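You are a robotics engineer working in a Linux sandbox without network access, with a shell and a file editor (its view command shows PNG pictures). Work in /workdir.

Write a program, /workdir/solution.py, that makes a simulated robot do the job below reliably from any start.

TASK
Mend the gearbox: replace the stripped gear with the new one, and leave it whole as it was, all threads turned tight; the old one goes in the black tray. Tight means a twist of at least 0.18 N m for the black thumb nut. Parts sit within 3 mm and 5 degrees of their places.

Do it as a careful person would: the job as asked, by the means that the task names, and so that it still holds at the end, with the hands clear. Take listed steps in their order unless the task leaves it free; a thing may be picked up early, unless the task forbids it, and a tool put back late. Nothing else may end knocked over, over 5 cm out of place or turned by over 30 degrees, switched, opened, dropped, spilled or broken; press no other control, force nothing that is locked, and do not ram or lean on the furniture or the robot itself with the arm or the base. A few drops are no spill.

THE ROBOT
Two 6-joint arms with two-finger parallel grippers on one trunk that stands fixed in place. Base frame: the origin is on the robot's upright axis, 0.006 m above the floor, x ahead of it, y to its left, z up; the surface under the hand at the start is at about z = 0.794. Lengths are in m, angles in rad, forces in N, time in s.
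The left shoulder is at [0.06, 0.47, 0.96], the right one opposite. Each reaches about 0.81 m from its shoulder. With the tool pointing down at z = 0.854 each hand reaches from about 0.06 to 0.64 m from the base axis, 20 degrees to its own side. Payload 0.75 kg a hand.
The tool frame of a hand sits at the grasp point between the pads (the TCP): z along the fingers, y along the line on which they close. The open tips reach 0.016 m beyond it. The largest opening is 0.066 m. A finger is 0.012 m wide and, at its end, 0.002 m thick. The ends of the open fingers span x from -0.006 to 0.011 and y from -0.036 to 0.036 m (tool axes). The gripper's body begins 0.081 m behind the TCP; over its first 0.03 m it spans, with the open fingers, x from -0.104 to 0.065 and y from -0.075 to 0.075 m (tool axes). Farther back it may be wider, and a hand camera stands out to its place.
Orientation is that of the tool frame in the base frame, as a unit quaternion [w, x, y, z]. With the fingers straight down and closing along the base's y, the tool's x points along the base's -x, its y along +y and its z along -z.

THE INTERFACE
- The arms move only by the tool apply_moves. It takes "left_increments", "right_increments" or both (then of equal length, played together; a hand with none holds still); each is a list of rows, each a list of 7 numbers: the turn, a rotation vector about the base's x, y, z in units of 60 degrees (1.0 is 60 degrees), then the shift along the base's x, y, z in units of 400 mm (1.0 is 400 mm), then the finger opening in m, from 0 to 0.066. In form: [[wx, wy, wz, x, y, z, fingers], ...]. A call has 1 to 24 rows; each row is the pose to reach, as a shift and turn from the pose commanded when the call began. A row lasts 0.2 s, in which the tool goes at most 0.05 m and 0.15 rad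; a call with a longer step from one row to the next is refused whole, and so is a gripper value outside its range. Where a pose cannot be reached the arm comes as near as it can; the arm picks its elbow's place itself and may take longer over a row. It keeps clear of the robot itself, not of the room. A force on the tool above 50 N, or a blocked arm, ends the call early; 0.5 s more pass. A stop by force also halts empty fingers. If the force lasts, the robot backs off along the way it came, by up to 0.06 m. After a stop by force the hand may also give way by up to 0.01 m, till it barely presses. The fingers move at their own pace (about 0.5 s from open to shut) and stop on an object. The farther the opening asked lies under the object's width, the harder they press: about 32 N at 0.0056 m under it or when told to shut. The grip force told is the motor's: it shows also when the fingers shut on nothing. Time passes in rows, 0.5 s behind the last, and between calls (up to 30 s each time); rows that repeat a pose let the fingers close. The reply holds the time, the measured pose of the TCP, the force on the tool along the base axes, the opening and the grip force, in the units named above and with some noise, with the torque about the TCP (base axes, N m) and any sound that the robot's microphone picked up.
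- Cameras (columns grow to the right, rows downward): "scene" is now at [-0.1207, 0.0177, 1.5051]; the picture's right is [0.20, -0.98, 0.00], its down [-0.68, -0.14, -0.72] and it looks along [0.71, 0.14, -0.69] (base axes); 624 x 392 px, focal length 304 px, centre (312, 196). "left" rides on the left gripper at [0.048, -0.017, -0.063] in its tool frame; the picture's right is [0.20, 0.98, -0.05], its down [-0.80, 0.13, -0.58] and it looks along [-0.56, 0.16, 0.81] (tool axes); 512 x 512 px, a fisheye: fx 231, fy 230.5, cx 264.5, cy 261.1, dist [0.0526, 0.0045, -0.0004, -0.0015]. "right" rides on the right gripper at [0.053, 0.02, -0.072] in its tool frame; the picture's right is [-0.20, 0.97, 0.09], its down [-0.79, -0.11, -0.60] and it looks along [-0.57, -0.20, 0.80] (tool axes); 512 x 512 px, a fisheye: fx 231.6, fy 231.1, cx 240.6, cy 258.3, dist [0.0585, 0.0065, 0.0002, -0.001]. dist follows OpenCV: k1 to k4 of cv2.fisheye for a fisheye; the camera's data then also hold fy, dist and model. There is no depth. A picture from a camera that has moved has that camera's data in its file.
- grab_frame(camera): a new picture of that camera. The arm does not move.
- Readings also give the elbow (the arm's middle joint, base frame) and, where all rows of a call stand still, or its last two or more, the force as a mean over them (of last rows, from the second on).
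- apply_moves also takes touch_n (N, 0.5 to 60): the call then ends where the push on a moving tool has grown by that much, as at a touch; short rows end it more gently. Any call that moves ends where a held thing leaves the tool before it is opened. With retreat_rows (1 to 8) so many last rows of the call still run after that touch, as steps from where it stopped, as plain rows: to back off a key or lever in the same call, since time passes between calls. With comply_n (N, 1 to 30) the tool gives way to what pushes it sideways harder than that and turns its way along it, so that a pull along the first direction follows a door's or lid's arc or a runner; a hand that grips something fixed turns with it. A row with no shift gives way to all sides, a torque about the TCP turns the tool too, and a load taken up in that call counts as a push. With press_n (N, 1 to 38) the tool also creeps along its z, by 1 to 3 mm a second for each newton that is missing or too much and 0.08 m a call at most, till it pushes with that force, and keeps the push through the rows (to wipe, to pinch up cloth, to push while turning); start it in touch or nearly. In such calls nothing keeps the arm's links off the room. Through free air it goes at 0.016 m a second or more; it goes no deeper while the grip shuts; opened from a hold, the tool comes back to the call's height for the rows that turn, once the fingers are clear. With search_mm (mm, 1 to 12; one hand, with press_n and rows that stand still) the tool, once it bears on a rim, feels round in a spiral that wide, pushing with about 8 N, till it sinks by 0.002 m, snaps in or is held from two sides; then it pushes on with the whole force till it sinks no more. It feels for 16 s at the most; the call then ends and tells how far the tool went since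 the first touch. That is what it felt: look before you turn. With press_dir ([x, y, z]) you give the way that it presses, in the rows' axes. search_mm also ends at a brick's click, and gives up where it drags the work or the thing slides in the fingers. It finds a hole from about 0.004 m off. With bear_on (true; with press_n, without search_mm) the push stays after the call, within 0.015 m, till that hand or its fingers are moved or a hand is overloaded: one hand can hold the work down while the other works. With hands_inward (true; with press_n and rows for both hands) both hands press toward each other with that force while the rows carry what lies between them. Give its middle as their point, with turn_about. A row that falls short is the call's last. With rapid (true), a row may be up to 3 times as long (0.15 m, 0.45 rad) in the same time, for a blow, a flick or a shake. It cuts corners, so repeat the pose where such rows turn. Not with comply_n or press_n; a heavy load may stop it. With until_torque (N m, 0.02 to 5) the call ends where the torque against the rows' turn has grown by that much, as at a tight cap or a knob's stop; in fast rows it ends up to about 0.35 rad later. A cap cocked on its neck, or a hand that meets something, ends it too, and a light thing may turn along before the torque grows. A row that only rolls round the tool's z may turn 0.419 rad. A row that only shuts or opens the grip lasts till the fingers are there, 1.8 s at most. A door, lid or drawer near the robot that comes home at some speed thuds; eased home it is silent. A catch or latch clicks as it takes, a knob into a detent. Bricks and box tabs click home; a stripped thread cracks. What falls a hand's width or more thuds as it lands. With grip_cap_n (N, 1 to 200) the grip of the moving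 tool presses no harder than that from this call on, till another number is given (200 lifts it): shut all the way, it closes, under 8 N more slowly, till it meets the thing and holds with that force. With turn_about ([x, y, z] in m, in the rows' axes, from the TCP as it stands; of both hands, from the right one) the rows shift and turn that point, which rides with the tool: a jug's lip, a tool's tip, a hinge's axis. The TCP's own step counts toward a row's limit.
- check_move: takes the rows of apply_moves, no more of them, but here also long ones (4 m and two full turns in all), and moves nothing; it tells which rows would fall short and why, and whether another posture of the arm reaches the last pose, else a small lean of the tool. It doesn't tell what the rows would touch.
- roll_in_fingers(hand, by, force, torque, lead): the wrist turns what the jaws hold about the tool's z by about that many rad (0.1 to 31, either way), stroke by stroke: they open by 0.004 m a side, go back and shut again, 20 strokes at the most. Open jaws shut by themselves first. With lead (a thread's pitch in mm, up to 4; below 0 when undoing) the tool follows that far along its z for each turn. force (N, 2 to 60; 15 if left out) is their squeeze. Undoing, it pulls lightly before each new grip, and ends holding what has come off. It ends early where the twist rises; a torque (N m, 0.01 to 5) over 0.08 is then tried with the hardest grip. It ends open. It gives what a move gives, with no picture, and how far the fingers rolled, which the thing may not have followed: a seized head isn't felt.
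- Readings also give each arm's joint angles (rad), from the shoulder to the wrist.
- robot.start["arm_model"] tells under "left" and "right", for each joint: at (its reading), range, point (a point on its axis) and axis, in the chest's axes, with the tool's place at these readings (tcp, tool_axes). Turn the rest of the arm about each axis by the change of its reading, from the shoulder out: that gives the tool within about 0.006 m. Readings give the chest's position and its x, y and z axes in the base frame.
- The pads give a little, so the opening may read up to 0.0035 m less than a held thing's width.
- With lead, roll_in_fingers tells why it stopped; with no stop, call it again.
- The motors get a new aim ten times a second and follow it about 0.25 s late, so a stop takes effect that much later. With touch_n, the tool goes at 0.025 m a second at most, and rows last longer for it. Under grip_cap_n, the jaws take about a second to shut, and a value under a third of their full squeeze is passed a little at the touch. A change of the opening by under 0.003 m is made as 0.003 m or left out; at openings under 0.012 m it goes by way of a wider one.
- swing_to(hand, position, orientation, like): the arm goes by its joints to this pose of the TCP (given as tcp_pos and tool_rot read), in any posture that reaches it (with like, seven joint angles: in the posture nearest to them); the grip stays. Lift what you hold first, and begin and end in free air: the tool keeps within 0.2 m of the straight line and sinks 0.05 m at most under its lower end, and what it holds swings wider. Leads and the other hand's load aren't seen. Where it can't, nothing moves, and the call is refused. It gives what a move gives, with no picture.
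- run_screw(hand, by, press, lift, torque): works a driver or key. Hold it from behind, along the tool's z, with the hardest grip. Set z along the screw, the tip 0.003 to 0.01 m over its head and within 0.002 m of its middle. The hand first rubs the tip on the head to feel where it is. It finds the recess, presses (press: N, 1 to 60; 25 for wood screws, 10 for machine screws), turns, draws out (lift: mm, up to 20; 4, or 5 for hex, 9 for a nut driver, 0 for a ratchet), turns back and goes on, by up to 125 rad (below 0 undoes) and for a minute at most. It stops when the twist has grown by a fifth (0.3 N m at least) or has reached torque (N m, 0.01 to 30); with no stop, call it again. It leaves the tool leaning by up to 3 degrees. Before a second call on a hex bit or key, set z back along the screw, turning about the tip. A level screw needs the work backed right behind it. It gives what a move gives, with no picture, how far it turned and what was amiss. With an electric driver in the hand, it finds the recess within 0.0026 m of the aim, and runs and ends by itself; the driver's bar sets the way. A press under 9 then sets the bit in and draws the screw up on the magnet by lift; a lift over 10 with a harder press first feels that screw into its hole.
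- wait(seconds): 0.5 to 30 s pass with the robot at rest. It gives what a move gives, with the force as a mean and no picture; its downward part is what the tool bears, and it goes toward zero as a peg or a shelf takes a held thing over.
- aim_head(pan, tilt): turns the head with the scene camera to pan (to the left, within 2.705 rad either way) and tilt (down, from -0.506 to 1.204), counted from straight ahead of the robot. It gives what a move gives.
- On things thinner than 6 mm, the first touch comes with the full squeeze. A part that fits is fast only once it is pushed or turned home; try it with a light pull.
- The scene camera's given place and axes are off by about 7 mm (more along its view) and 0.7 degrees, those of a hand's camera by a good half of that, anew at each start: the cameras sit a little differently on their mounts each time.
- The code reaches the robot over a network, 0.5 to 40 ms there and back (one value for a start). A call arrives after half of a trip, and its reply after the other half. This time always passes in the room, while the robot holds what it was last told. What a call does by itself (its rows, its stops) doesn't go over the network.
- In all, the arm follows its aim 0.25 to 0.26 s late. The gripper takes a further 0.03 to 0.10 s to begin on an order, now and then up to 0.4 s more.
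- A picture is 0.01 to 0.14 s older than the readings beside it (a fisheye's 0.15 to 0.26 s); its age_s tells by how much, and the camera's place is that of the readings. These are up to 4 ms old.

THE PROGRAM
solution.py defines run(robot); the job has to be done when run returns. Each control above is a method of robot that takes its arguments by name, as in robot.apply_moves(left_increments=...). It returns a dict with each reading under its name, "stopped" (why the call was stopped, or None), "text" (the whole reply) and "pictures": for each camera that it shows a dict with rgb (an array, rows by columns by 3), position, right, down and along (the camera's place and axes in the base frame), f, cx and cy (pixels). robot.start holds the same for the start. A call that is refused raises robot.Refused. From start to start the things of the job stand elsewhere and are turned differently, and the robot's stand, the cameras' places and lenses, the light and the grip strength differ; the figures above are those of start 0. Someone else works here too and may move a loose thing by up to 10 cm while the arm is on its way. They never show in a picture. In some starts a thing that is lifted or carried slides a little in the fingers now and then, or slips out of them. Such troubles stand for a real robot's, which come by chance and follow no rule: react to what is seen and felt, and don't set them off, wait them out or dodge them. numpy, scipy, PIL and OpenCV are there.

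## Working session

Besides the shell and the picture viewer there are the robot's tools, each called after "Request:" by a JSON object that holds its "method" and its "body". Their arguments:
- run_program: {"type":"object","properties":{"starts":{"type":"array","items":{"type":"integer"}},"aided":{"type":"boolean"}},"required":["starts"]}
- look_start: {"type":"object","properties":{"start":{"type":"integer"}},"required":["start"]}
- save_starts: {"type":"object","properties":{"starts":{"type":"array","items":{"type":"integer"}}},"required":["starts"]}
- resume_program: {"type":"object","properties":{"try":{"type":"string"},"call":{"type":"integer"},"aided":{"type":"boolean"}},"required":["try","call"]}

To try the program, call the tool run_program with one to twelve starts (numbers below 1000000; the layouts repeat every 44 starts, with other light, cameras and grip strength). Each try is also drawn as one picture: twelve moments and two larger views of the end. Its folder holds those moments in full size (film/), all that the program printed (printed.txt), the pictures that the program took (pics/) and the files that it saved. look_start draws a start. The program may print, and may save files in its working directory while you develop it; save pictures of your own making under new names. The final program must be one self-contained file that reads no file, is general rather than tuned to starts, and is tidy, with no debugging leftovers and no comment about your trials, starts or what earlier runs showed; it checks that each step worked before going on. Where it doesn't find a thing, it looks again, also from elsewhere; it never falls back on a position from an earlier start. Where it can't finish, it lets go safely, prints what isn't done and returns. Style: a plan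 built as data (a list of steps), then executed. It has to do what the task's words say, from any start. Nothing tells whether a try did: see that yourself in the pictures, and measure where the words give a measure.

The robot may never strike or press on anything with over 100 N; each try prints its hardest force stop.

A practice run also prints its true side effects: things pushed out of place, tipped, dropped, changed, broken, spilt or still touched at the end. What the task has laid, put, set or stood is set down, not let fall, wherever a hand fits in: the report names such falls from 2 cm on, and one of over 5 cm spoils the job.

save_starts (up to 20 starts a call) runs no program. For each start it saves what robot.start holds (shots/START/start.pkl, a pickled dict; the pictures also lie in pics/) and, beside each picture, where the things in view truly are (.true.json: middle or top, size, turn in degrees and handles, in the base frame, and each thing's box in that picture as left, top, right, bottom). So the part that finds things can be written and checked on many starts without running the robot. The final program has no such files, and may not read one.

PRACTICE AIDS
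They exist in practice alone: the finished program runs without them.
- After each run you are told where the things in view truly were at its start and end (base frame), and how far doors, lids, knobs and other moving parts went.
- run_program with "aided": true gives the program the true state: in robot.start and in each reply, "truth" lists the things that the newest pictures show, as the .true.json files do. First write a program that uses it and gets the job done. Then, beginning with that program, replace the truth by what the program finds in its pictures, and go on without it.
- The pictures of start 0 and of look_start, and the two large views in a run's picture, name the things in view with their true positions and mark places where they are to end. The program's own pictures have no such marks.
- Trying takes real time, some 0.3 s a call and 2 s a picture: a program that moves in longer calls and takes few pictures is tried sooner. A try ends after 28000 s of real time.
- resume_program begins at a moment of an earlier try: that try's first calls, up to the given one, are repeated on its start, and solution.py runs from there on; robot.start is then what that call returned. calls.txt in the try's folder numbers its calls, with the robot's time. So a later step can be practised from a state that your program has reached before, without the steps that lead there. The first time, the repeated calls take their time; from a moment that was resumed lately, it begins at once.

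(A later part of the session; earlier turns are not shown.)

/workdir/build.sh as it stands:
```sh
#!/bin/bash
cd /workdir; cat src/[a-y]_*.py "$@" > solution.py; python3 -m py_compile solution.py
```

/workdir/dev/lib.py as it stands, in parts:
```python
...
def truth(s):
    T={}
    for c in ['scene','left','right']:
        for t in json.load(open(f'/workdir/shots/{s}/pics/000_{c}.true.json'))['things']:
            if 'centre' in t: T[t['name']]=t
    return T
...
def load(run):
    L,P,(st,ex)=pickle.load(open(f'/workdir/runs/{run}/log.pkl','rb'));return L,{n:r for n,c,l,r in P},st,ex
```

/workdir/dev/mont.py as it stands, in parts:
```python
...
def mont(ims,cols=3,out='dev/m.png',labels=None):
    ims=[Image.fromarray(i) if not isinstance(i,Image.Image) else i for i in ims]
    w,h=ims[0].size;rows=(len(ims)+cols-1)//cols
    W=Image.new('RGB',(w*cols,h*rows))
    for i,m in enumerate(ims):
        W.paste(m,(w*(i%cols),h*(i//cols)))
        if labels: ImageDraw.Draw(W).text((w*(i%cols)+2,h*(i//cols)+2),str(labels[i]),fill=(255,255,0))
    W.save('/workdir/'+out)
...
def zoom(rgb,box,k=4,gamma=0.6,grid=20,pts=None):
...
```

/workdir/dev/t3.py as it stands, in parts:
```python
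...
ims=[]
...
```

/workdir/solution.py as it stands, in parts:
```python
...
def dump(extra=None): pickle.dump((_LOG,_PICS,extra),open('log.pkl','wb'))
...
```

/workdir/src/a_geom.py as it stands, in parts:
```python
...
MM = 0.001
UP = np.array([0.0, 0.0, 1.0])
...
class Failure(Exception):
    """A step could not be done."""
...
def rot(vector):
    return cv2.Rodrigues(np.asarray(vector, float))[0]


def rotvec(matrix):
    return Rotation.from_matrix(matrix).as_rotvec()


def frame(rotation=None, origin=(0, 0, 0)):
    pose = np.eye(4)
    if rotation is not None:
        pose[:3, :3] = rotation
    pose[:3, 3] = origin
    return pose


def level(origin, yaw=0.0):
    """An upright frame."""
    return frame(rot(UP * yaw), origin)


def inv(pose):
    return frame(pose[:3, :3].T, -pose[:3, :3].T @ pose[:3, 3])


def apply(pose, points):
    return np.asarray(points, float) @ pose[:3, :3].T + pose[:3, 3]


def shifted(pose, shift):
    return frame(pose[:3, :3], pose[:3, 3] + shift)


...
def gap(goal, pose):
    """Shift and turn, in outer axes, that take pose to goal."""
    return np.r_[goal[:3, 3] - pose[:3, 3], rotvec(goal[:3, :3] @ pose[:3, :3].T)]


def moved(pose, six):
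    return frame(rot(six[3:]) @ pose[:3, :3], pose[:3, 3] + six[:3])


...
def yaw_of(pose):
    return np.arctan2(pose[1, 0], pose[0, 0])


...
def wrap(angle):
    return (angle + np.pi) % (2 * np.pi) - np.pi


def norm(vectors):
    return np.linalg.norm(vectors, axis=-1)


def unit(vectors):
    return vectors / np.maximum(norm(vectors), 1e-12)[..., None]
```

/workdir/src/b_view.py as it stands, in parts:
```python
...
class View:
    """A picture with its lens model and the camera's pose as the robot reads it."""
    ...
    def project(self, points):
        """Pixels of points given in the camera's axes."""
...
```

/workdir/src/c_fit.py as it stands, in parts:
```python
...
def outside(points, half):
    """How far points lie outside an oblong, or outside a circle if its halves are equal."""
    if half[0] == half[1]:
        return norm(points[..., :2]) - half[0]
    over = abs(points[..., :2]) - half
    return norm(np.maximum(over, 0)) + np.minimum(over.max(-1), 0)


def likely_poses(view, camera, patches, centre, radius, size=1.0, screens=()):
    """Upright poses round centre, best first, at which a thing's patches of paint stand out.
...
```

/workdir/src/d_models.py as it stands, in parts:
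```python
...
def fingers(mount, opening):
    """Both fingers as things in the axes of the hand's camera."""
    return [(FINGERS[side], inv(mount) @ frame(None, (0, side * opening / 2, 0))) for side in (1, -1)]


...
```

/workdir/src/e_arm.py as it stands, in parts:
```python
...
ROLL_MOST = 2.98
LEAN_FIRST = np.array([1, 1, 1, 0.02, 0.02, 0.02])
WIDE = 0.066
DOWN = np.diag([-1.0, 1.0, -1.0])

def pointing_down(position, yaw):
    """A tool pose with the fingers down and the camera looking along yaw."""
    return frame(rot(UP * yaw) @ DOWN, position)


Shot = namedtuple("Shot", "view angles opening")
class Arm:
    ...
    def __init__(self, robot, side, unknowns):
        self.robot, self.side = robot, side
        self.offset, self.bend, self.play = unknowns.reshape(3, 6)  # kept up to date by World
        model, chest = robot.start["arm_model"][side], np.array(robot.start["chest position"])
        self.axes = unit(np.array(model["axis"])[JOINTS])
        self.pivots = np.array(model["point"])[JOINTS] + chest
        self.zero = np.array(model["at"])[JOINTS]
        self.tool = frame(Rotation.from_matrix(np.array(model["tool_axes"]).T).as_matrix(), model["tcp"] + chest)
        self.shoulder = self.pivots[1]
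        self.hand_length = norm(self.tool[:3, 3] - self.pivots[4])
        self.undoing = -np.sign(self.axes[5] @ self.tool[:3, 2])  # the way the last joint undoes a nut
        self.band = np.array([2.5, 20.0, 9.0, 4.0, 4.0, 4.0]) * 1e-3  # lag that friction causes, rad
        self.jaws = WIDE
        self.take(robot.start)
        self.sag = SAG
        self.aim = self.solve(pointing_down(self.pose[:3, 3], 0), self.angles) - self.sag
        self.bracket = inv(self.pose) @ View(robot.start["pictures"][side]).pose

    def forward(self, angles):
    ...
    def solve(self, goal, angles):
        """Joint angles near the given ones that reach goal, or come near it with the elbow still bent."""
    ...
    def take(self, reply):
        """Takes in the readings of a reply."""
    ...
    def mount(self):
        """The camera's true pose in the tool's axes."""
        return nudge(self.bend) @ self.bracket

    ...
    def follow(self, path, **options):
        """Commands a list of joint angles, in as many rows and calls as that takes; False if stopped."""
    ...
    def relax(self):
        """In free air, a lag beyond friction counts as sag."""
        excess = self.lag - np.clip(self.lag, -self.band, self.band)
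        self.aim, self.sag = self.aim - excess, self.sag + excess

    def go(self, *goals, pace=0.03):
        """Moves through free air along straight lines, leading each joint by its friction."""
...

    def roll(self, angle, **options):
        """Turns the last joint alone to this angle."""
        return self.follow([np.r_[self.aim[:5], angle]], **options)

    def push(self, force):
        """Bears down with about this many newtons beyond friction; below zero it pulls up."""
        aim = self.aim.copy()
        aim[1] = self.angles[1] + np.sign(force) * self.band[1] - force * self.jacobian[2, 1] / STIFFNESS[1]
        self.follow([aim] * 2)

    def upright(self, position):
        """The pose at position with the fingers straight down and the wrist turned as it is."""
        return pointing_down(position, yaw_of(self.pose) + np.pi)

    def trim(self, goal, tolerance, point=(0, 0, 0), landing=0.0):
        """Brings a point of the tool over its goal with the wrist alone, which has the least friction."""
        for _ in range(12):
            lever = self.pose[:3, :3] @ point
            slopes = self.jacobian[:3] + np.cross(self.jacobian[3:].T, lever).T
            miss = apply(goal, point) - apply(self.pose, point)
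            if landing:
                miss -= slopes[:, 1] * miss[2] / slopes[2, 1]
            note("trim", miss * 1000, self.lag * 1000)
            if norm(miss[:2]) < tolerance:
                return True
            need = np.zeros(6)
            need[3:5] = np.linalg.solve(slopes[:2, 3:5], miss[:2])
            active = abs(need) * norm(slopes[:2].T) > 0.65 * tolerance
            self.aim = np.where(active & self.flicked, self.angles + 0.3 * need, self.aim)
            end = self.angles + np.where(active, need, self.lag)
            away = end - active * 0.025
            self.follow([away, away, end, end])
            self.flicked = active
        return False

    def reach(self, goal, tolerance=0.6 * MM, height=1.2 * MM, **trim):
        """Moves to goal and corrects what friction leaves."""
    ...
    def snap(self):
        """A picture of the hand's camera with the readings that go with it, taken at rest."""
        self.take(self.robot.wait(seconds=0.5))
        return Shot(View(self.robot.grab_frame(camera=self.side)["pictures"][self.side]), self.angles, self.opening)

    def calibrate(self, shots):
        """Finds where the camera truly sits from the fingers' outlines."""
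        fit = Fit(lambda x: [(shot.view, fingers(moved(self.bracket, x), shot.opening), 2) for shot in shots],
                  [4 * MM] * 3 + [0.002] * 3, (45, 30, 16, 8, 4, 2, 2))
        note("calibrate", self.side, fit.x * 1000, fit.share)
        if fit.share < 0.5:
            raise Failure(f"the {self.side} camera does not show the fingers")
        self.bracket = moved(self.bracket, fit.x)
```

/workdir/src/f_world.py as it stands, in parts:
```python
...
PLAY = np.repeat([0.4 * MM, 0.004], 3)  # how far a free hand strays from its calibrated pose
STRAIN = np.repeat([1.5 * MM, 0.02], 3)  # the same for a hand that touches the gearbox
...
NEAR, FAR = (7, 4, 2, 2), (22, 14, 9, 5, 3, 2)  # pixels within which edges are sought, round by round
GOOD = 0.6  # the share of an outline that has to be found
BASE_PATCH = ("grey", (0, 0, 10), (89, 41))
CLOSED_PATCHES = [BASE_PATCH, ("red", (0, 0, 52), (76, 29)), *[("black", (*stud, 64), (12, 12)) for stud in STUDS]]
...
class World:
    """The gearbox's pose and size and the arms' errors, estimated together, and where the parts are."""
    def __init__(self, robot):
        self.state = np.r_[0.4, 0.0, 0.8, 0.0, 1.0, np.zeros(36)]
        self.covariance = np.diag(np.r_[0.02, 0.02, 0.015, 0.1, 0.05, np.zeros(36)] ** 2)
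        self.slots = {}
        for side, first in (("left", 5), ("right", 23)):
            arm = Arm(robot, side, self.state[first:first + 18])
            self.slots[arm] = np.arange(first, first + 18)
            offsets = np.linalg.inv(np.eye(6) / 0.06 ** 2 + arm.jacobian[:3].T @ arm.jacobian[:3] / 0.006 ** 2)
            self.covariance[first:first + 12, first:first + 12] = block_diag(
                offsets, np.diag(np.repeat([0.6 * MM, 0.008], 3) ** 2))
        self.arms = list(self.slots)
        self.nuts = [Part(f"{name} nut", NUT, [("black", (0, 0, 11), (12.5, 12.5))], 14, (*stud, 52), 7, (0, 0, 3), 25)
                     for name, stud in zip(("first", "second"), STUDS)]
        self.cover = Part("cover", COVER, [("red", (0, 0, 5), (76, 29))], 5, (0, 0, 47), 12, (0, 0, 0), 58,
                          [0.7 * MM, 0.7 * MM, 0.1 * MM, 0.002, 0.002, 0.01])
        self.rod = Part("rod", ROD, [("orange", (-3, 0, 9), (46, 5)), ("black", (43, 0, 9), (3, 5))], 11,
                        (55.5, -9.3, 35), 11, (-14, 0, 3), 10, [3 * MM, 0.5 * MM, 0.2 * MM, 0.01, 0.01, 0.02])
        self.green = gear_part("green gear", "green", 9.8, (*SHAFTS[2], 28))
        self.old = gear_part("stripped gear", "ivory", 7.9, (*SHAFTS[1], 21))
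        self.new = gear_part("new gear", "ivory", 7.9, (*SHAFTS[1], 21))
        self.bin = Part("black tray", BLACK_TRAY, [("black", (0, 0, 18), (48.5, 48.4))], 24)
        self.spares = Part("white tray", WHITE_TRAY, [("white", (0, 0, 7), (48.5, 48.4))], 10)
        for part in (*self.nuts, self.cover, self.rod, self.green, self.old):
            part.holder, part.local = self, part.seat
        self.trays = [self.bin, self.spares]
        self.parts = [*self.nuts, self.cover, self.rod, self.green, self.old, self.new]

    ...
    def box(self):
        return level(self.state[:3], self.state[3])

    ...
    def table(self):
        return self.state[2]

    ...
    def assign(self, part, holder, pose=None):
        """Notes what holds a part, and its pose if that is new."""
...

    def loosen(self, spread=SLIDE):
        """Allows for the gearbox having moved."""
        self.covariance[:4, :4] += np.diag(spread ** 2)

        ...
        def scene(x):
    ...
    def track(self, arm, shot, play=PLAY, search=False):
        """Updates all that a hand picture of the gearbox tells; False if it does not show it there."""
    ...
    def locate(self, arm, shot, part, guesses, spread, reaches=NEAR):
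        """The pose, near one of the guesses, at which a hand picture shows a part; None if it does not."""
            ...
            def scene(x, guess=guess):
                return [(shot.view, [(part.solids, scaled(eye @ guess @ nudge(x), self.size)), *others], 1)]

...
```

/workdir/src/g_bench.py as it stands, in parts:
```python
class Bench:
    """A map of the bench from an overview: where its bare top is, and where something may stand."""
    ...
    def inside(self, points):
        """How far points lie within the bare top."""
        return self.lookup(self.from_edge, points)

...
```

View /workdir/dev/m.png

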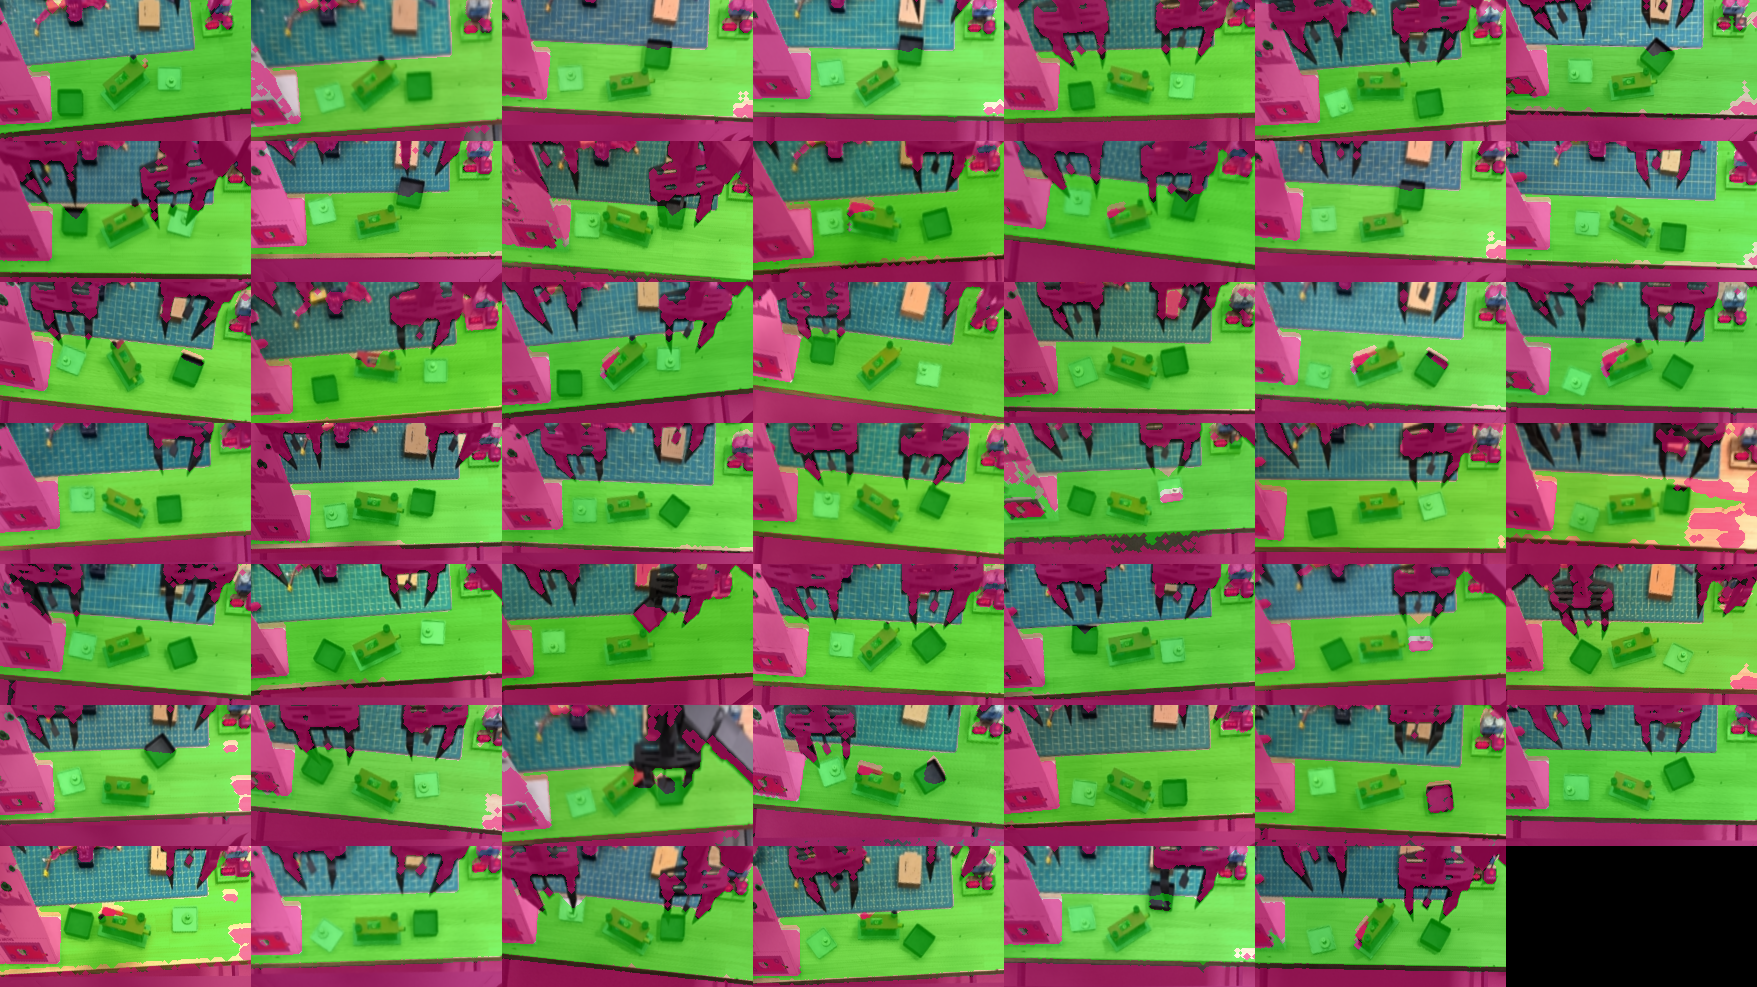

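```bash
cd /workdir
python3 - <<'E'
p='/workdir/src/e_arm.py';s=open(p).read()
s=s.replace('''WIDE = 0.066
''','''REST = np.array([0.3, -0.65, 1.75, 0.0, 1.8, 0.0])  # folded up beside the shoulder
WIDE = 0.066
''')
s=s.replace('''        self.jaws = WIDE
        self.take''','''        self.jaws, self.resting = WIDE, False
        self.take''')
s=s.replace('''    def roll(self''','''    def swing(self, *postures):
        """Moves through free air joint by joint."""
        self.play[:] = 0
        self.follow(postures)
        self.relax()

    def rest(self):
        """Folds the arm and swings it out of the way."""
        if not self.resting:
            self.swing(np.r_[self.angles[0], REST[1:5], self.angles[5]], REST)
            self.resting = True

    def unfold(self, goal):
        """Swings the resting arm towards goal and unfolds it to there."""
        if self.resting:
            way = goal[:3, 3] - self.shoulder
            waist = self.axes[0, 2] * np.arctan2(way[1], way[0])
            end = self.solve(goal, np.array([waist, 0.7, 1.0, 0.0, 1.4, 0.0]))
            end[5] = np.clip(wrap(end[5]), -ROLL_MOST, ROLL_MOST)
            self.swing(np.r_[waist, REST[1:5], end[5]], end)
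            self.resting = False

    def roll(self''')
s=s.replace('''    def upright(self''','''    def land(self, lowest, force=1.5):
        """Sinks till something bears the hand (True) or the tool is down at the height lowest (False)."""
        for _ in range(12):
            height = self.pose[2, 3]
            if height < lowest:
                break
            self.push(force)
            note("land", (self.pose[2, 3] - height) * 1000, self.lag * 1000)
            if height - self.pose[2, 3] < 0.4 * MM:
                return True
        return False

    def wiggle(self, width, twist=0.0):
        """Circles the wrist, wider and then narrower again, so that a held part finds its way."""
        phases = np.arange(1, 24)
        sizes = np.sin(np.pi * phases / 23) ** 0.6
        self.follow([self.aim + size * np.array([0, 0, 0, width * np.cos(1.1 * phase), width * np.sin(1.1 * phase),
                                                 twist * np.sin(1.9 * phase)]) for phase, size in zip(phases, sizes)])

    def upright(self''')
s=s.replace('''    def trim(self, goal, tolerance, point=(0, 0, 0), landing=0.0):
        """Brings a point of the tool over its goal with the wrist alone, which has the least friction."""
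''','''    def trim(self, goal, tolerance, point=(0, 0, 0), length=0.0, landing=False):
        """Brings a point of the tool over its goal with the wrist alone, which has the least friction.

        The tolerance also holds this length away from the point. With landing, it allows for the arc of land.
        """
''')
s=s.replace('''            note("trim", miss * 1000, self.lag * 1000)
            if norm(miss[:2]) < tolerance:
                return True
            need = np.zeros(6)
            need[3:5] = np.linalg.solve(slopes[:2, 3:5], miss[:2])
            active = abs(need) * norm(slopes[:2].T) > 0.65 * tolerance
''','''            miss[2], slopes[2] = length * gap(goal, self.pose)[5], max(length, MM) * self.jacobian[5]
            note("trim", miss * 1000, self.lag * 1000)
            if norm(miss) < tolerance:
                return True
            need = np.r_[0, 0, 0, np.linalg.solve(slopes[:, 3:], miss)]
            active = abs(need) * norm(slopes.T) > 0.55 * tolerance
''')
open(p,'w').write(s)
p='/workdir/src/f_world.py';s=open(p).read()
s=s.replace('''    def loosen(self''','''    def room(self, points, ignore=()):
        """How far points are from the gearbox and from the things on the table."""
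        blocks = [(part.local, part.half, part.height) for part in self.parts + self.trays
                  if part.holder is None and part.local is not None and part not in ignore]
        if self not in ignore:
            blocks += [(self.box @ level((x * MM * self.size, 0, 0)), np.array(half) * MM, top * MM)
                       for x, half, top in BULK]
        room = np.full(points.shape[:-1], 1.0)
        for pose, half, top in blocks:
            local = apply(inv(pose), points)
            room = np.minimum(room, np.maximum(outside(local, half * self.size), local[..., 2] - top * self.size))
        return room

    def loosen(self''')
s=s.replace('''BASE_PATCH =''','''BULK = [(0, (89, 41), 13), (0, (76, 31), 66), (89, (13, 15), 46)]  # the gearbox as blocks: x, halves, top
BASE_PATCH =''',1)
s=s.replace("7, (0, 0, 3), 25)","7, (0, 0, 4), 25)")
open(p,'w').write(s)
E
cat > src/h_plan.py <<'E'
# ---------------------------------------------------------------- choosing grips and places

TIP = 16 * MM  # from the TCP to the fingertips
AJAR = 14 * MM  # how much wider than a part the jaws open
AWKWARD = 10.0  # the cost of a pose at one of its limits
LEANS = (0, -0.1, 0.1, -0.2, 0.2, -0.3, 0.3, -0.4, 0.4, -0.5, 0.5)
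ALL_ROUND = np.arange(24) * np.pi / 12
LENGTHWISE = np.add.outer([0, np.pi], [0, -0.25, 0.25, -0.5, 0.5]).ravel()

Stands = namedtuple("Stands", "poses costs ignore")  # poses that a part might take, and what it may touch there
Choice = namedtuple("Choice", "cost arm grip source target")


def ramp(value, easy, limit):
    """A cost that grows from nothing at easy to AWKWARD at limit."""
    return AWKWARD * np.maximum((value - easy) / (limit - easy), 0) ** 3


def turned(pose, yaws):
    return np.array([pose @ level((0, 0, 0), yaw) for yaw in yaws])


def spread_out(poses, points):
    """The points in each of the poses."""
    return points @ poses[:, :3, :3].transpose(0, 2, 1) + poses[:, None, :3, 3]


def bearing(vectors):
    return np.arctan2(vectors[..., 1], vectors[..., 0])


def rim(half):
    """Points round an oblong, or round a circle if its halves are equal."""
    points = np.array([(x, y, 0) for x in np.linspace(-1, 1, 7) for y in (-1, 0, 1) if y or abs(x) == 1])
    return unit(points) * half[0] if half[0] == half[1] else points * np.r_[half, 0]


def hand_points(arm, opening):
    """Points that bound the hand, in tool axes: fingers, body and camera."""
    sections = [(-4, 11, 2, 16), (-10, 15, 12, -7), (-17, 21, 22, -29), (-30, 40, 26, -50)]
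    points = [(x, side * (opening / MM / 2 + y), z) for *xs, y, z in sections for x in xs for side in (1, -1)]
    points += [(x, y, -81) for x in (-104, -20, 65) for y in (-75, 0, 75)]
    points += [arm.mount[:3, 3] / MM + (x, y, 8) for x in (-15, 20) for y in (-20, 20)]
    return np.array(points) * MM


class Planner:
    """Chooses the arm, the grip and the place for a part."""

    def __init__(self, world, bench):
        self.world, self.bench = world, bench

    def best(self, arm, stands, grip=np.eye(4), opening=WIDE):
        """The cost and pose of the stand that the arm serves best with this grip."""
        tools = stands.poses @ grip
        wrists = tools[:, :3, 3] - arm.hand_length * tools[:, :3, 2] - arm.shoulder
        rolls = abs(wrap(bearing(-tools[:, :3, 0]) - bearing(wrists)))
        costs = stands.costs + ramp(norm(wrists + 0.02 * UP), 0.54, 0.595) + ramp(rolls, 2.3, 2.85) + 0.05 * rolls
        few = np.argsort(costs)[:300]
        points = spread_out(tools[few], hand_points(arm, opening))
        costs = costs[few] + ramp(self.world.room(points, stands.ignore).min(1), 0.025, 0.002)
        costs += ramp(self.bench.room(points).min(1), 0.04, -0.004)
        return costs.min(), stands.poses[few[costs.argmin()]]

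    def opening(self, part):
        return min(part.width * self.world.size + AJAR, WIDE)

    def grip(self, part, turn=0.0, lean=0.0):
        """The tool's pose in a part's axes. A nut lies on the wrist's axis, the rest in the middle of the pads."""
        pad = np.array([0 if part in self.world.nuts else 2.5 * MM, 0, TIP])
        tips = part.grip * self.world.size + UP * abs(lean) * 4 * MM
        return pointing_down(tips, turn) @ frame(rot((0, lean, 0))) @ frame(None, -pad)

    def choose(self, part, targets):
        """The best way to take a part from where it is to one of the targets."""
        sources, best = self.present(part), None
        for lean in LEANS[:1] if part in self.world.nuts else LEANS:
            for arm in self.world.arms:
                for turn in (0,) if part.round else (0, np.pi):
                    grip = self.grip(part, turn, lean)
                    cost, source = self.best(arm, sources, grip, self.opening(part))
                    cost += ramp(abs(lean), -0.2, 0.42 if self.world in (*sources.ignore, *targets.ignore) else 0.7)
                    if best is None or cost < best.cost:
                        more, target = self.best(arm, targets, grip, self.opening(part))
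                        if best is None or cost + more < best.cost:
                            best = Choice(cost + more, arm, grip, source, target)
        return best

    def present(self, part):
        """A part where it is."""
        world, pose = self.world, self.world.pose(part)
        if part.holder is world:
            return self.seat(part, frame(world.box[:3, :3], pose[:3, 3]) if part.round else pose)
        around = [tray for tray in world.trays if outside(apply(inv(tray.local), pose[:3, 3]), tray.half) < 0]
        return Stands(turned(pose, ALL_ROUND if part.round else [0]), 0.0, (part, *around))

    def seat(self, part, pose=None):
        """A part in the gearbox. The jaws close across it, clear of the other shafts."""
        yaws = ALL_ROUND if part in self.world.nuts else LENGTHWISE if part.round else np.zeros(1)
        costs = 0.0 if part in self.world.nuts else 4 * np.sin(yaws) ** 2
        return Stands(turned(self.world.seat(part) if pose is None else pose, yaws), costs, (part, self.world))

    def tray(self, part):
        """A part on the floor of the black tray."""
        places = np.array([(x, y, 4) for x in (-10, 0, 10) for y in (-10, 0, 10)]) * MM
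        poses = np.concatenate([turned(self.world.bin.local @ level(place), ALL_ROUND) for place in places])
        return Stands(poses, np.repeat(100 * norm(places[:, :2]), len(ALL_ROUND)), (part, self.world.bin))

    def aside(self, part, taker=None):
        """A part on the bare table near the gearbox, if need be where another arm can take it."""
        world, steps = self.world, np.arange(-0.32, 0.33, 0.0125)
        places = world.box[:3, 3] + [(x, y, 0) for x in steps for y in steps]
        places = places[np.minimum(self.bench.inside(places), world.room(places, (part,))) > part.half.min()]
        if not len(places):
            raise Failure(f"there is no room on the table for the {part.name}")
        poses = np.tile(turned(np.eye(4), ALL_ROUND), (len(places), 1, 1))
        poses[:, :3, 3] = places = np.repeat(places, len(ALL_ROUND), 0)
        points = spread_out(poses, rim(part.half * world.size))
        costs = ramp(self.bench.inside(points).min(1), 0.035, -0.004) + 8 * norm(places - world.box[:3, 3])
        costs += ramp(world.room(points, (part,)).min(1), 0.045, 0.008)
        if taker:
            costs += 60 * np.maximum(norm((places - taker.shoulder)[:, :2]) - 0.52, 0)
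        return Stands(poses, costs - costs.min(), (part,))

    def viewpoint(self, arm, target, distance, turn=0.0, lean=0.0):
        """The cost and tool pose of a view of target from above, with the wrist near this turn and lean."""
        eye, out = arm.mount[:3, 3], unit((target - arm.shoulder) * [1, 1, 0])
        aside = np.cross(out, UP)
        options = [(far, twist, tip) for far in (0, 0.03, 0.06) for twist in wrap(ALL_ROUND)
                   for tip in np.arange(-0.4, 0.8, 0.1)]
        tools = []
        for far, twist, tip in options:
            tool = frame(rot(aside * tip) @ rot(UP * (bearing(out) + twist)) @ DOWN)
            tools.append(shifted(tool, target - apply(tool, eye + (distance + far) * unit([0.025, 0, TIP] - eye))))
        tools, (far, twist, tip) = np.array(tools), np.transpose(options)
        costs = 20 * far + (twist - turn) ** 2 + 15 * (tip - lean) ** 2
        costs += ramp(tools[:, 2, 3] - self.world.table, 0.125, 0.11)
        return self.best(arm, Stands(tools, costs, ()))


E
cat > src/i_job.py <<'E'
# ---------------------------------------------------------------- the work

CROSSING = 0.115  # the TCP's height over the table at which hand and load clear the gearbox
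LYING = np.array([5 * MM, 5 * MM, 1.5 * MM, 0.005, 0.005, 0.08])  # how far a part may be off: on the table,
HELD = np.array([2 * MM, 0.3 * MM, 2 * MM, 0.012, 0.08, 0.012])  # in the fingers,
THREADED = np.array([0.4 * MM, 0.4 * MM, 3 * MM, 0.01, 0.01, 1e-4])  # and on a stud or shaft
STROKE = 2.9  # the wrist rolls this far to either side


class Mishap(Exception):
    """Something went wrong that another attempt may put right."""


class Job:
    """The skills that the plan's steps use."""

    def __init__(self, robot):
        self.robot, self.world = robot, World(robot)
        self.planner = None

    # ------------------------------------------------------------ getting about

    def nearest(self, position):
        return min(self.world.arms, key=lambda arm: norm(arm.shoulder - position))

    def raised(self, pose):
        return shifted(pose, UP * max(self.world.table + CROSSING - pose[2, 3], 0))

    def rise(self, arm):
        if arm.pose[2, 3] < self.world.table + CROSSING - 5 * MM:
            arm.go(self.raised(arm.pose), pace=0.02)

    def travel(self, arm, goal):
        """Goes up, across and down to goal, with the other arm at rest; the hand turns where it has room."""
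        for other in self.world.arms:
            if other is not arm:
                self.rise(other)
                other.rest()
        middle = arm.shoulder + 0.85 * (self.world.box[:3, 3] - arm.shoulder)

        def carried(pose, place):
            turn = bearing(place - arm.shoulder) - bearing(pose[:3, 3] - arm.shoulder)
            return frame(rot(UP * turn) @ pose[:3, :3], (*place[:2], pose[2, 3]))

        end = self.raised(goal)
        arm.unfold(shifted(carried(end, middle), 0.04 * UP))
        self.rise(arm)
        arm.play[:] = 0
        start = arm.pose
        places = np.array([(start[:3, 3] + end[:3, 3]) / 2, start[:3, 3], end[:3, 3], (*middle[:2], end[2, 3])])
        sweep = 0.13 * np.column_stack([np.cos(ALL_ROUND), np.sin(ALL_ROUND), 0 * ALL_ROUND]) + 0.08 * UP
        place = places[np.minimum(self.planner.bench.room(places[:, None] + sweep).min(1), 0.02).argmax()]
        arm.go(carried(start, place), carried(end, place), end)
        if end[2, 3] > goal[2, 3] + MM:
            arm.go(goal, pace=0.02)

    # ------------------------------------------------------------ looking

    def look(self, arm, play=PLAY):
        shot = arm.snap()
        self.tracked = self.world.track(arm, shot, play)
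        note("look", self.tracked, truth=self.world)
        return shot

    def refine(self, arm, shot, part, spread, reaches=NEAR):
        """Takes a part's pose from a picture that shows it about where it is expected; False if it does not."""
        spread = np.r_[spread[:5], 1e-4 if part.round else spread[5]]
        pose = self.world.locate(arm, shot, part, [self.world.pose(part)], spread, reaches)
        if pose is not None:
            self.world.assign(part, part.holder, pose)
        return pose is not None

    def spot(self, arm, shot, part, radius=0.13):
        """Seeks a lying part in a picture, near where it was; False if it is not there."""
        world = self.world
        guesses = world.guesses(arm, shot, part.patches, part.local[:3, 3], radius)[:3]
        if part in (world.cover, world.rod):
            guesses = [pose for guess in guesses for pose in turned(guess, (0, np.pi))]
        spread = LYING * [1, 1, 8 if part in world.trays else 2, 1, 1, 1]
        pose = world.locate(arm, shot, part, guesses, spread, (8, 5, 3, 2))
        if pose is not None:
            world.assign(part, None, pose)
        return pose is not None

    def calibrate(self, arm):
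        """Learns an arm's errors from pictures of the gearbox from several sides."""
        world, shots = self.world, []
        for distance, turn, lean in ((0.22, 0, 0.2), (0.17, -1.7, 0.1), (0.17, 1.7, 0.1), (0.16, 0, 0.5), (0.14, 0, 0)):
            self.travel(arm, self.planner.viewpoint(arm, world.box[:3, 3] + 0.04 * UP, distance, turn, lean)[1])
            shots.append(arm.snap())
            if len(shots) < 4:
                arm.calibrate([arm.first, *shots])
            note("track", world.track(arm, shots[-1], search=len(shots) == 1), truth=world)
        note("offsets", arm.offset * 1000, arm.bend * 1000)

    def inspect(self, part):
        """Looks for a lying part with the hand that can do so best."""
        target = part.local[:3, 3] + 0.01 * UP
        views = {arm: self.planner.viewpoint(arm, target, 0.19) for arm in self.world.arms}
        arm = min(views, key=lambda arm: views[arm][0] + arm.resting)
        self.travel(arm, views[arm][1])
        shot = self.look(arm)
        if not self.spot(arm, shot, part):
            raise Failure(f"the {part.name} is not to be seen")
        return arm, shot

    def check_hold(self, arm, part, play=PLAY):
        """Sees how a part sits in the fingers."""
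        local = part.local
        side = np.sign(local[1, 1])
        part.local = frame(rot(np.cross(local[:3, 1], (0, side, 0))) @ local[:3, :3], local[:3, 3] * [1, 0, 1])
        shot = arm.snap()
        if arm.opening < 0.5 * part.width or not self.refine(arm, shot, part, HELD):
            raise Mishap(f"the {part.name} slipped")
        self.tracked = self.world.track(arm, shot, play)
        note("hold", arm.opening, part.local[:3, 3] * 1000, rotvec(DOWN @ part.local[:3, :3]) * 1000, self.tracked, truth=self.world)

    # ------------------------------------------------------------ taking and putting

    def pick(self, part, choice):
        """Grips a part and lifts it clear."""
        world, arm = self.world, choice.arm
        world.assign(part, part.holder, choice.source)
        seated = part.holder is world
        spread = (part.slack or THREADED) if seated else LYING

        def goal(height):
            return shifted(world.pose(part) @ choice.grip, UP * height)

        top = (part.height - part.grip[2]) * world.size
        arm.jaws = self.planner.opening(part)
        self.travel(arm, goal(top + 0.03))
        for height, tolerance in ((top + 5 * MM, 1.0 * MM), (0, 1.0 * MM)):
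            if not self.refine(arm, self.look(arm), part, spread):
                raise Mishap(f"the {part.name} is not where it was")
            arm.reach(goal(height), tolerance, length=0 if part.round else 0.03)
        arm.grip(0, 25)
        world.assign(part, arm)
        if seated:
            world.loosen()
        self.check_hold(arm, part, STRAIN)
        arm.go(shifted(arm.pose, UP * (part.free * world.size * seated + 8 * MM)), pace=0.004)
        if seated:
            world.loosen()
        self.check_hold(arm, part)

    def release(self, arm, part, holder):
        """Takes the strain off a part that has landed, opens the jaws and draws the hand up."""
        self.world.assign(part, holder)
        arm.follow([arm.angles] * 2)
        arm.grip(self.planner.opening(part))
        arm.go(shifted(arm.pose, UP * (part.height - part.grip[2] + 12 * MM)), pace=0.008)

    def set_down(self, arm, part, stands):
        """Puts a held part down on one of the stands."""
        world = self.world
        target = self.planner.best(arm, stands, inv(part.local), self.planner.opening(part))[1]
        self.travel(arm, shifted(target, 0.03 * UP) @ inv(part.local))
        self.check_hold(arm, part)
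        goal = target @ inv(part.local)
        arm.go(shifted(goal, 2 * MM * UP), pace=0.008)
        if not arm.land(goal[2, 3] - 0.012):
            raise Mishap(f"nothing bears the {part.name}")
        note("landed", gap(goal, arm.pose) * 1000)
        self.release(arm, part, None)
        part.local = level(part.local[:3, 3], yaw_of(part.local))
        if not self.refine(arm, self.look(arm), part, LYING):
            raise Mishap(f"the {part.name} is not where it was put")

    def insert(self, arm, part):
        """Lowers a held part onto its shaft, studs or guide, down to its seat."""
        world = self.world
        target = self.planner.best(arm, self.planner.seat(part), inv(part.local), self.planner.opening(part))[1]
        target = inv(world.box) @ target
        mouth, length = part.free * world.size, 0 if part.round else 0.7 * part.half[0]

        def goal(height):
            return shifted(world.box @ target, UP * height) @ inv(part.local)

        def height():
            return (world.pose(part) - world.seat(part))[2, 3]

        self.travel(arm, goal(mouth + 0.025))
        self.check_hold(arm, part)
        for attempt in range(5):
            arm.reach(goal(mouth + 4 * MM), 1.5 * MM, point=part.local[:3, 3], length=length)
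            self.check_hold(arm, part)
            arm.trim(goal(mouth), 0.5 * MM, part.local[:3, 3], length, landing=True)
            if arm.land(goal(mouth - 3 * MM)[2, 3]):
                note("blocked", height() * 1000, gap(goal(0), arm.pose) * 1000)
                arm.wiggle(0.018, 0.03 * (not part.round))
            note("entered", height() * 1000, gap(goal(0), arm.pose) * 1000)
            if height() < mouth - 2.5 * MM:
                arm.go(goal(0), pace=0.004)
                arm.land(goal(-4 * MM)[2, 3])
                note("down", height() * 1000, gap(goal(0), arm.pose) * 1000)
                if height() > MM:
                    arm.wiggle(0.015, 0.03 * (not part.round))
                    arm.land(goal(-4 * MM)[2, 3])
            world.loosen()
            self.check_hold(arm, part, STRAIN)
            note("seen", height() * 1000, gap(goal(0), arm.pose) * 1000)
            if height() < 1.2 * MM:
                return
            arm.go(shifted(arm.pose, UP * (mouth + 4 * MM - height())), pace=0.004)
        raise Failure(f"the {part.name} does not go into its seat")

    def bring(self, part, place):
        """Takes a part to its seat, the tray or aside; by way of the table where no arm reaches both."""
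        world, planner = self.world, self.planner
        for _ in range(4):
            stands = place(planner, part)
            choice = planner.choose(part, stands)
            direct = choice.cost < AWKWARD or place is Planner.aside
            note("choice", part.name, choice.arm.side, choice.cost, rotvec(choice.grip[:3, :3] @ DOWN), choice.target[:3, 3] * 1000)
            if not direct:
                stands = planner.aside(part, self.nearest(stands.poses[0, :3, 3]))
                choice = planner.choose(part, stands)
                note("relay", part.name, choice.arm.side, choice.cost, rotvec(choice.grip[:3, :3] @ DOWN), choice.target[:3, 3] * 1000)
            self.pick(part, choice)
            if direct and place is Planner.seat:
                self.insert(choice.arm, part)
                self.release(choice.arm, part, world)
                part.local = part.seat
                world.loosen()
                self.refine(choice.arm, self.look(choice.arm), part, np.maximum(part.slack or 0, THREADED))
                note("seated", gap(part.local, part.seat) * 1000)
            else:
                self.set_down(choice.arm, part, stands)
            if direct:
                return
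        raise Failure(f"no arm can take the {part.name} there")

    # ------------------------------------------------------------ nuts

    def raised_by(self, nut):
        """How far a nut stands above its seat."""
        return (self.world.pose(nut) - self.world.seat(nut))[2, 3]

    def watch(self, arm, nut):
        self.world.loosen()
        shot = self.look(arm, STRAIN)
        if not self.tracked or not self.refine(arm, shot, nut, THREADED, (12, 7, 4, 2)):
            raise Mishap(f"the {nut.name} is not on its stud")
        note("nut", round(self.raised_by(nut) * 1000, 2), arm.opening, arm.lag * 1000)

    def seize(self, arm, nut, roll, force):
        """Grips a nut on its stud afresh, with the wrist rolled to this angle."""
        arm.jaws = self.planner.opening(nut)
        arm.follow([arm.angles] * 3)
        arm.roll(roll)
        arm.reach(arm.upright(apply(self.world.pose(nut), self.planner.grip(nut)[:3, 3])), 0.8 * MM, 1.5 * MM)
        arm.grip(0, force)
        if abs(arm.opening - nut.width * self.world.size) > 4 * MM:
            raise Mishap(f"the fingers missed the {nut.name}")

    def straddle(self, arm, nut):
        """Brings the open fingers down on both sides of a nut on its stud."""
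        world = self.world
        grip = self.planner.grip(nut)
        arm.jaws = self.planner.opening(nut)
        world.assign(nut, world, self.planner.best(arm, self.planner.present(nut), grip, arm.jaws)[1])
        self.travel(arm, shifted(world.pose(nut) @ grip, 0.03 * UP))
        self.watch(arm, nut)
        arm.go(shifted(world.pose(nut) @ grip, 2 * MM * UP), pace=0.012)

    def unscrew(self, nut):
        """Turns a nut off its stud and lays it aside."""
        world = self.world
        arm = self.nearest(world.seat(nut)[:3, 3])
        self.straddle(arm, nut)
        top = nut.free * world.size
        for stroke in range(16):
            self.seize(arm, nut, -STROKE * arm.undoing, 12 if stroke else 200)
            if not stroke:
                arm.push(8)
                arm.roll((0.8 - STROKE) * arm.undoing)
            arm.push(0)
            arm.roll(STROKE * arm.undoing)
            self.watch(arm, nut)
            if self.raised_by(nut) > top - 2 * MM:
                arm.push(-1)
                self.watch(arm, nut)
            if self.raised_by(nut) > top + MM:
                break
        else:
            raise Failure(f"the {nut.name} does not come off")
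        world.assign(nut, arm, level(world.pose(nut)[:3, 3], yaw_of(arm.pose) + np.pi))
        arm.grip(0, 25)
        arm.go(shifted(arm.pose, 0.01 * UP), pace=0.005)
        self.check_hold(arm, nut)
        self.set_down(arm, nut, self.planner.aside(nut))


E
python3 - <<'E'
p='/workdir/src/e_arm.py';s=open(p).read()
s=s.replace('''        self.bracket = inv(self.pose) @ View(robot.start["pictures"][side]).pose
''','''        self.first = Shot(View(robot.start["pictures"][side]), self.angles, self.opening)
        self.bracket = self.told = inv(self.pose) @ self.first.view.pose
''')
s=s.replace("fingers(moved(self.bracket, x), shot.opening)","fingers(moved(self.told, x), shot.opening)").replace("self.bracket = moved(self.bracket, fit.x)","self.bracket = moved(self.told, fit.x)")
open(p,'w').write(s)
E
cat > dev/note.py <<'E'
import pickle,os,time as _time
np.set_printoptions(precision=1,suppress=True,linewidth=200)
_LOG=[];_T={};_TN=[None]
_NAMES={'cover':'red gearbox cover','rod':'orange pusher rod','white tray':'white spares tray'}
def note(*a,fit=None,truth=None):
    a=list(a)
    if fit is not None:
        view,things,_=fit.scene(fit.x)[0];pts=[]
        for (s,pose),(P,E,N,W) in zip(things,fit.matches[0]):
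            p=view.project(apply(pose,P));pts.append(np.c_[p,(abs(((p-E)*N).sum(1))<1.2)&(W>.2)])
        with open('fits.pkl','ab') as f: pickle.dump((Spy.n,a[:2],np.vstack(pts).astype('f4'),[t[1] for t in things]),f)
    if truth is not None and _TN[0]:
        for t in _TN[0]:
            if t['name']=='gearbox' and 'centre' in t: a+=['TRUE box',t['centre'],t['yaw'],t['tilt'],'err',(truth.state[:2]-t['centre'][:2])*1000,round((truth.table-t['foot_top_z'][0])*1000,1),round(np.degrees(wrap(truth.state[3]))-t['yaw'],1),round(truth.size,3)]
    with open('log.txt','a') as f: print(f'[{Spy.n}]',*a,file=f)
def tr(*names):
    note('TRUTH',[(t['name'],t['centre'],t['foot_top_z'],t['yaw'],t['tilt']) for t in _TN[0] or [] if 'centre' in t and any(n in t['name'] for n in names)])
class Spy:
    n=0
    def __init__(s,r): s.r=r;s.start=r.start;s.Refused=r.Refused;s.last=r.start;s.see(r.start)
    def see(s,r):
        _TN[0]=r.get('truth');_T.update({t['name']:t for t in r.get('truth') or [] if 'centre' in t})
    def __getattr__(s,k):
        def f(**a):
            r=getattr(s.r,k)(**a);Spy.n+=1
            if k=='grab_frame': s.see(r)
            else:
                s.last=r
                ex=[l for l in r['text'].split('\n') if not l.startswith(('t:','left_','right_','chest','head ','left joints allow','right joints allow','stops so far','stopped in row'))]
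                if ex or r['stopped']: note('REPLY',k,r['stopped'],ex)
            with open('calls.pkl','ab') as fh: pickle.dump((Spy.n,k,a,{x:y for x,y in r.items() if x!='pictures'}),fh)
            return r
        return f
_ARM=('aim','sag','band','jaws','resting','bracket','told','angles','opening','jacobian','flicked')
def save(job,i):
    w=job.world
    for a in w.arms:a.take(job.robot.wait(seconds=.5)) if a is w.arms[0] else a.take(w.arms[0].reply)
    def h(p): return None if p.holder is None else 'w' if p.holder is w else w.arms.index(p.holder)
    d=dict(i=i,n=Spy.n,start=job.robot.start,state=w.state.copy(),cov=w.covariance,arms=[{k:getattr(a,k) for k in _ARM} for a in w.arms],
        parts=[(h(p),p.local,p.seat) for p in w.parts+w.trays],bench=job.planner.bench.__dict__ if job.planner else None,T=_T,
        job={k:v for k,v in job.__dict__.items() if isinstance(v,(np.ndarray,float,int,bool))})
    pickle.dump(d,open(f'ck{i}.pkl','wb'));note('CHECKPOINT',i,'call',Spy.n,'t',w.arms[0].reply['t'],'cpu',round(_time.process_time()))
def restore(robot):
    """the checkpoint whose time is that of robot.start, from the run named in /workdir/dev/resume.txt"""
    run,i=open('/workdir/dev/resume.txt').read().split();d=pickle.load(open(f'/workdir/runs/{run}/ck{i}.pkl','rb'))
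    now=robot.start;robot.start=d['start'];job=Job(robot);w=job.world;Spy.n=d['n'];_T.update(d['T'])
    w.state[:]=d['state'];w.covariance=d['cov'];job.__dict__.update(d['job'])
    for a,v in zip(w.arms,d['arms']):a.__dict__.update(v);a.take(now)
    for p,(h,l,s) in zip(w.parts+w.trays,d['parts']):p.holder=None if h is None else w if h=='w' else w.arms[h];p.local=l
    b=Bench.__new__(Bench);b.__dict__.update(d['bench']);job.planner=Planner(w,b)
    return job,d['i']
E
cat > dev/exp6.py <<'E'
def survey(job):
    w=job.world;robot=job.robot
    for a in w.arms:a.rest()
    robot.aim_head(pan=0,tilt=.95);v=View(robot.grab_frame(camera='scene')['pictures']['scene'])
    def tp(n):t=_T[n];return level((*t['centre'][:2],.8),np.radians(t['yaw']))
    g=tp('gearbox');w.state[:4]=*g[:3,3],yaw_of(g);w.bin.local=tp('black tray');w.spares.local=tp('white spares tray')
    G=min(likely_poses(v,v.pose,CLOSED_PATCHES,g[:3,3],.06)[:1],key=lambda p:norm(p[:3,3]-g[:3,3]))
    job.planner=Planner(w,Bench(v,shifted(v.pose,g[:3,3]-G[:3,3]),w))
    for a in sorted(w.arms,key=lambda a:norm(a.shoulder-g[:3,3])):
        job.calibrate(a)
    for t in w.trays:
        t.local[2,3]=w.table;arm,shot=job.inspect(t);note(t.name,t.local[:3,3]*1000,np.degrees(yaw_of(t.local)));tr('tray')
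    w.new.local=shifted(w.spares.local,UP*.004);w.new.local[2,3]=w.table+.004
    note('new',job.spot(arm,shot,w.new,.06),w.new.local[:3,3]*1000);tr('new')
STEPS=[survey,lambda j:j.unscrew(j.world.nuts[0]),lambda j:j.unscrew(j.world.nuts[1]),
 lambda j:j.bring(j.world.cover,Planner.aside),lambda j:j.bring(j.world.rod,Planner.aside),lambda j:j.bring(j.world.green,Planner.aside),
 lambda j:j.bring(j.world.old,Planner.tray),lambda j:j.bring(j.world.new,Planner.seat),lambda j:j.bring(j.world.green,Planner.seat),
 lambda j:j.bring(j.world.rod,Planner.seat),lambda j:j.bring(j.world.cover,Planner.seat)]
def run(robot):
    robot=Spy(robot)
    job,i=restore(robot) if robot.start['t']>0 else (Job(robot),0)
    for i in range(i,len(STEPS)):
        try:STEPS[i](job)
        except (Mishap,Failure) as e:print(i,e);return
        save(job,i+1)
E
cat >> dev/lib.py <<'E'
def stream(f):
    with open(f,'rb') as h:
        while True:
            try: yield pickle.load(h)
            except EOFError: return
def picture(run,n):
    from PIL import Image
    f=glob.glob(f'/workdir/runs/{run}/pics/{n:03d}_*.png')[0];d=json.load(open(f[:-3]+'json'));d['rgb']=np.array(Image.open(f).convert('RGB'));return d
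E
cat > dev/show.py <<'E'
"""show.py run n1 n2 ... [z=crop size] : pictures with the fitted points"""
from lib import *
run=sys.argv[1];ns=[int(a) for a in sys.argv[2:] if a.isdigit()];crop=([int(a[2:]) for a in sys.argv if a.startswith('z=')]+[512])[0]
F=list(stream(f'/workdir/runs/{run}/fits.pkl'));ims=[]
for n in ns:
    last={tuple(a):p for m,a,p,*_ in F if m==n};pts=[];c=np.array([256,256])
    for a,p in last.items():
        if 'raw' not in sys.argv:pts+=[(p[p[:,2]>0,:2],(0,255,0) if a[0]=='box' else (0,255,255)),(p[p[:,2]==0,:2],(255,0,255))]
        if a[0]=='part' and len(p):c=p[:,:2].mean(0)
    rgb=picture(run,n)['rgb']
    if rgb.shape[0]!=512:rgb=np.pad(rgb,((0,120),(0,0),(0,0)))[:,56:568]
    c=np.clip(c.astype(int),crop//2,512-crop//2);ims.append(zoom(rgb,(*(c-crop//2),*(c+crop//2)),400/crop,.75,0,pts))
mont(ims,min(4,len(ims)),labels=ns)
E
./build.sh dev/note.py dev/exp6.py
```

```text
(no output)
```

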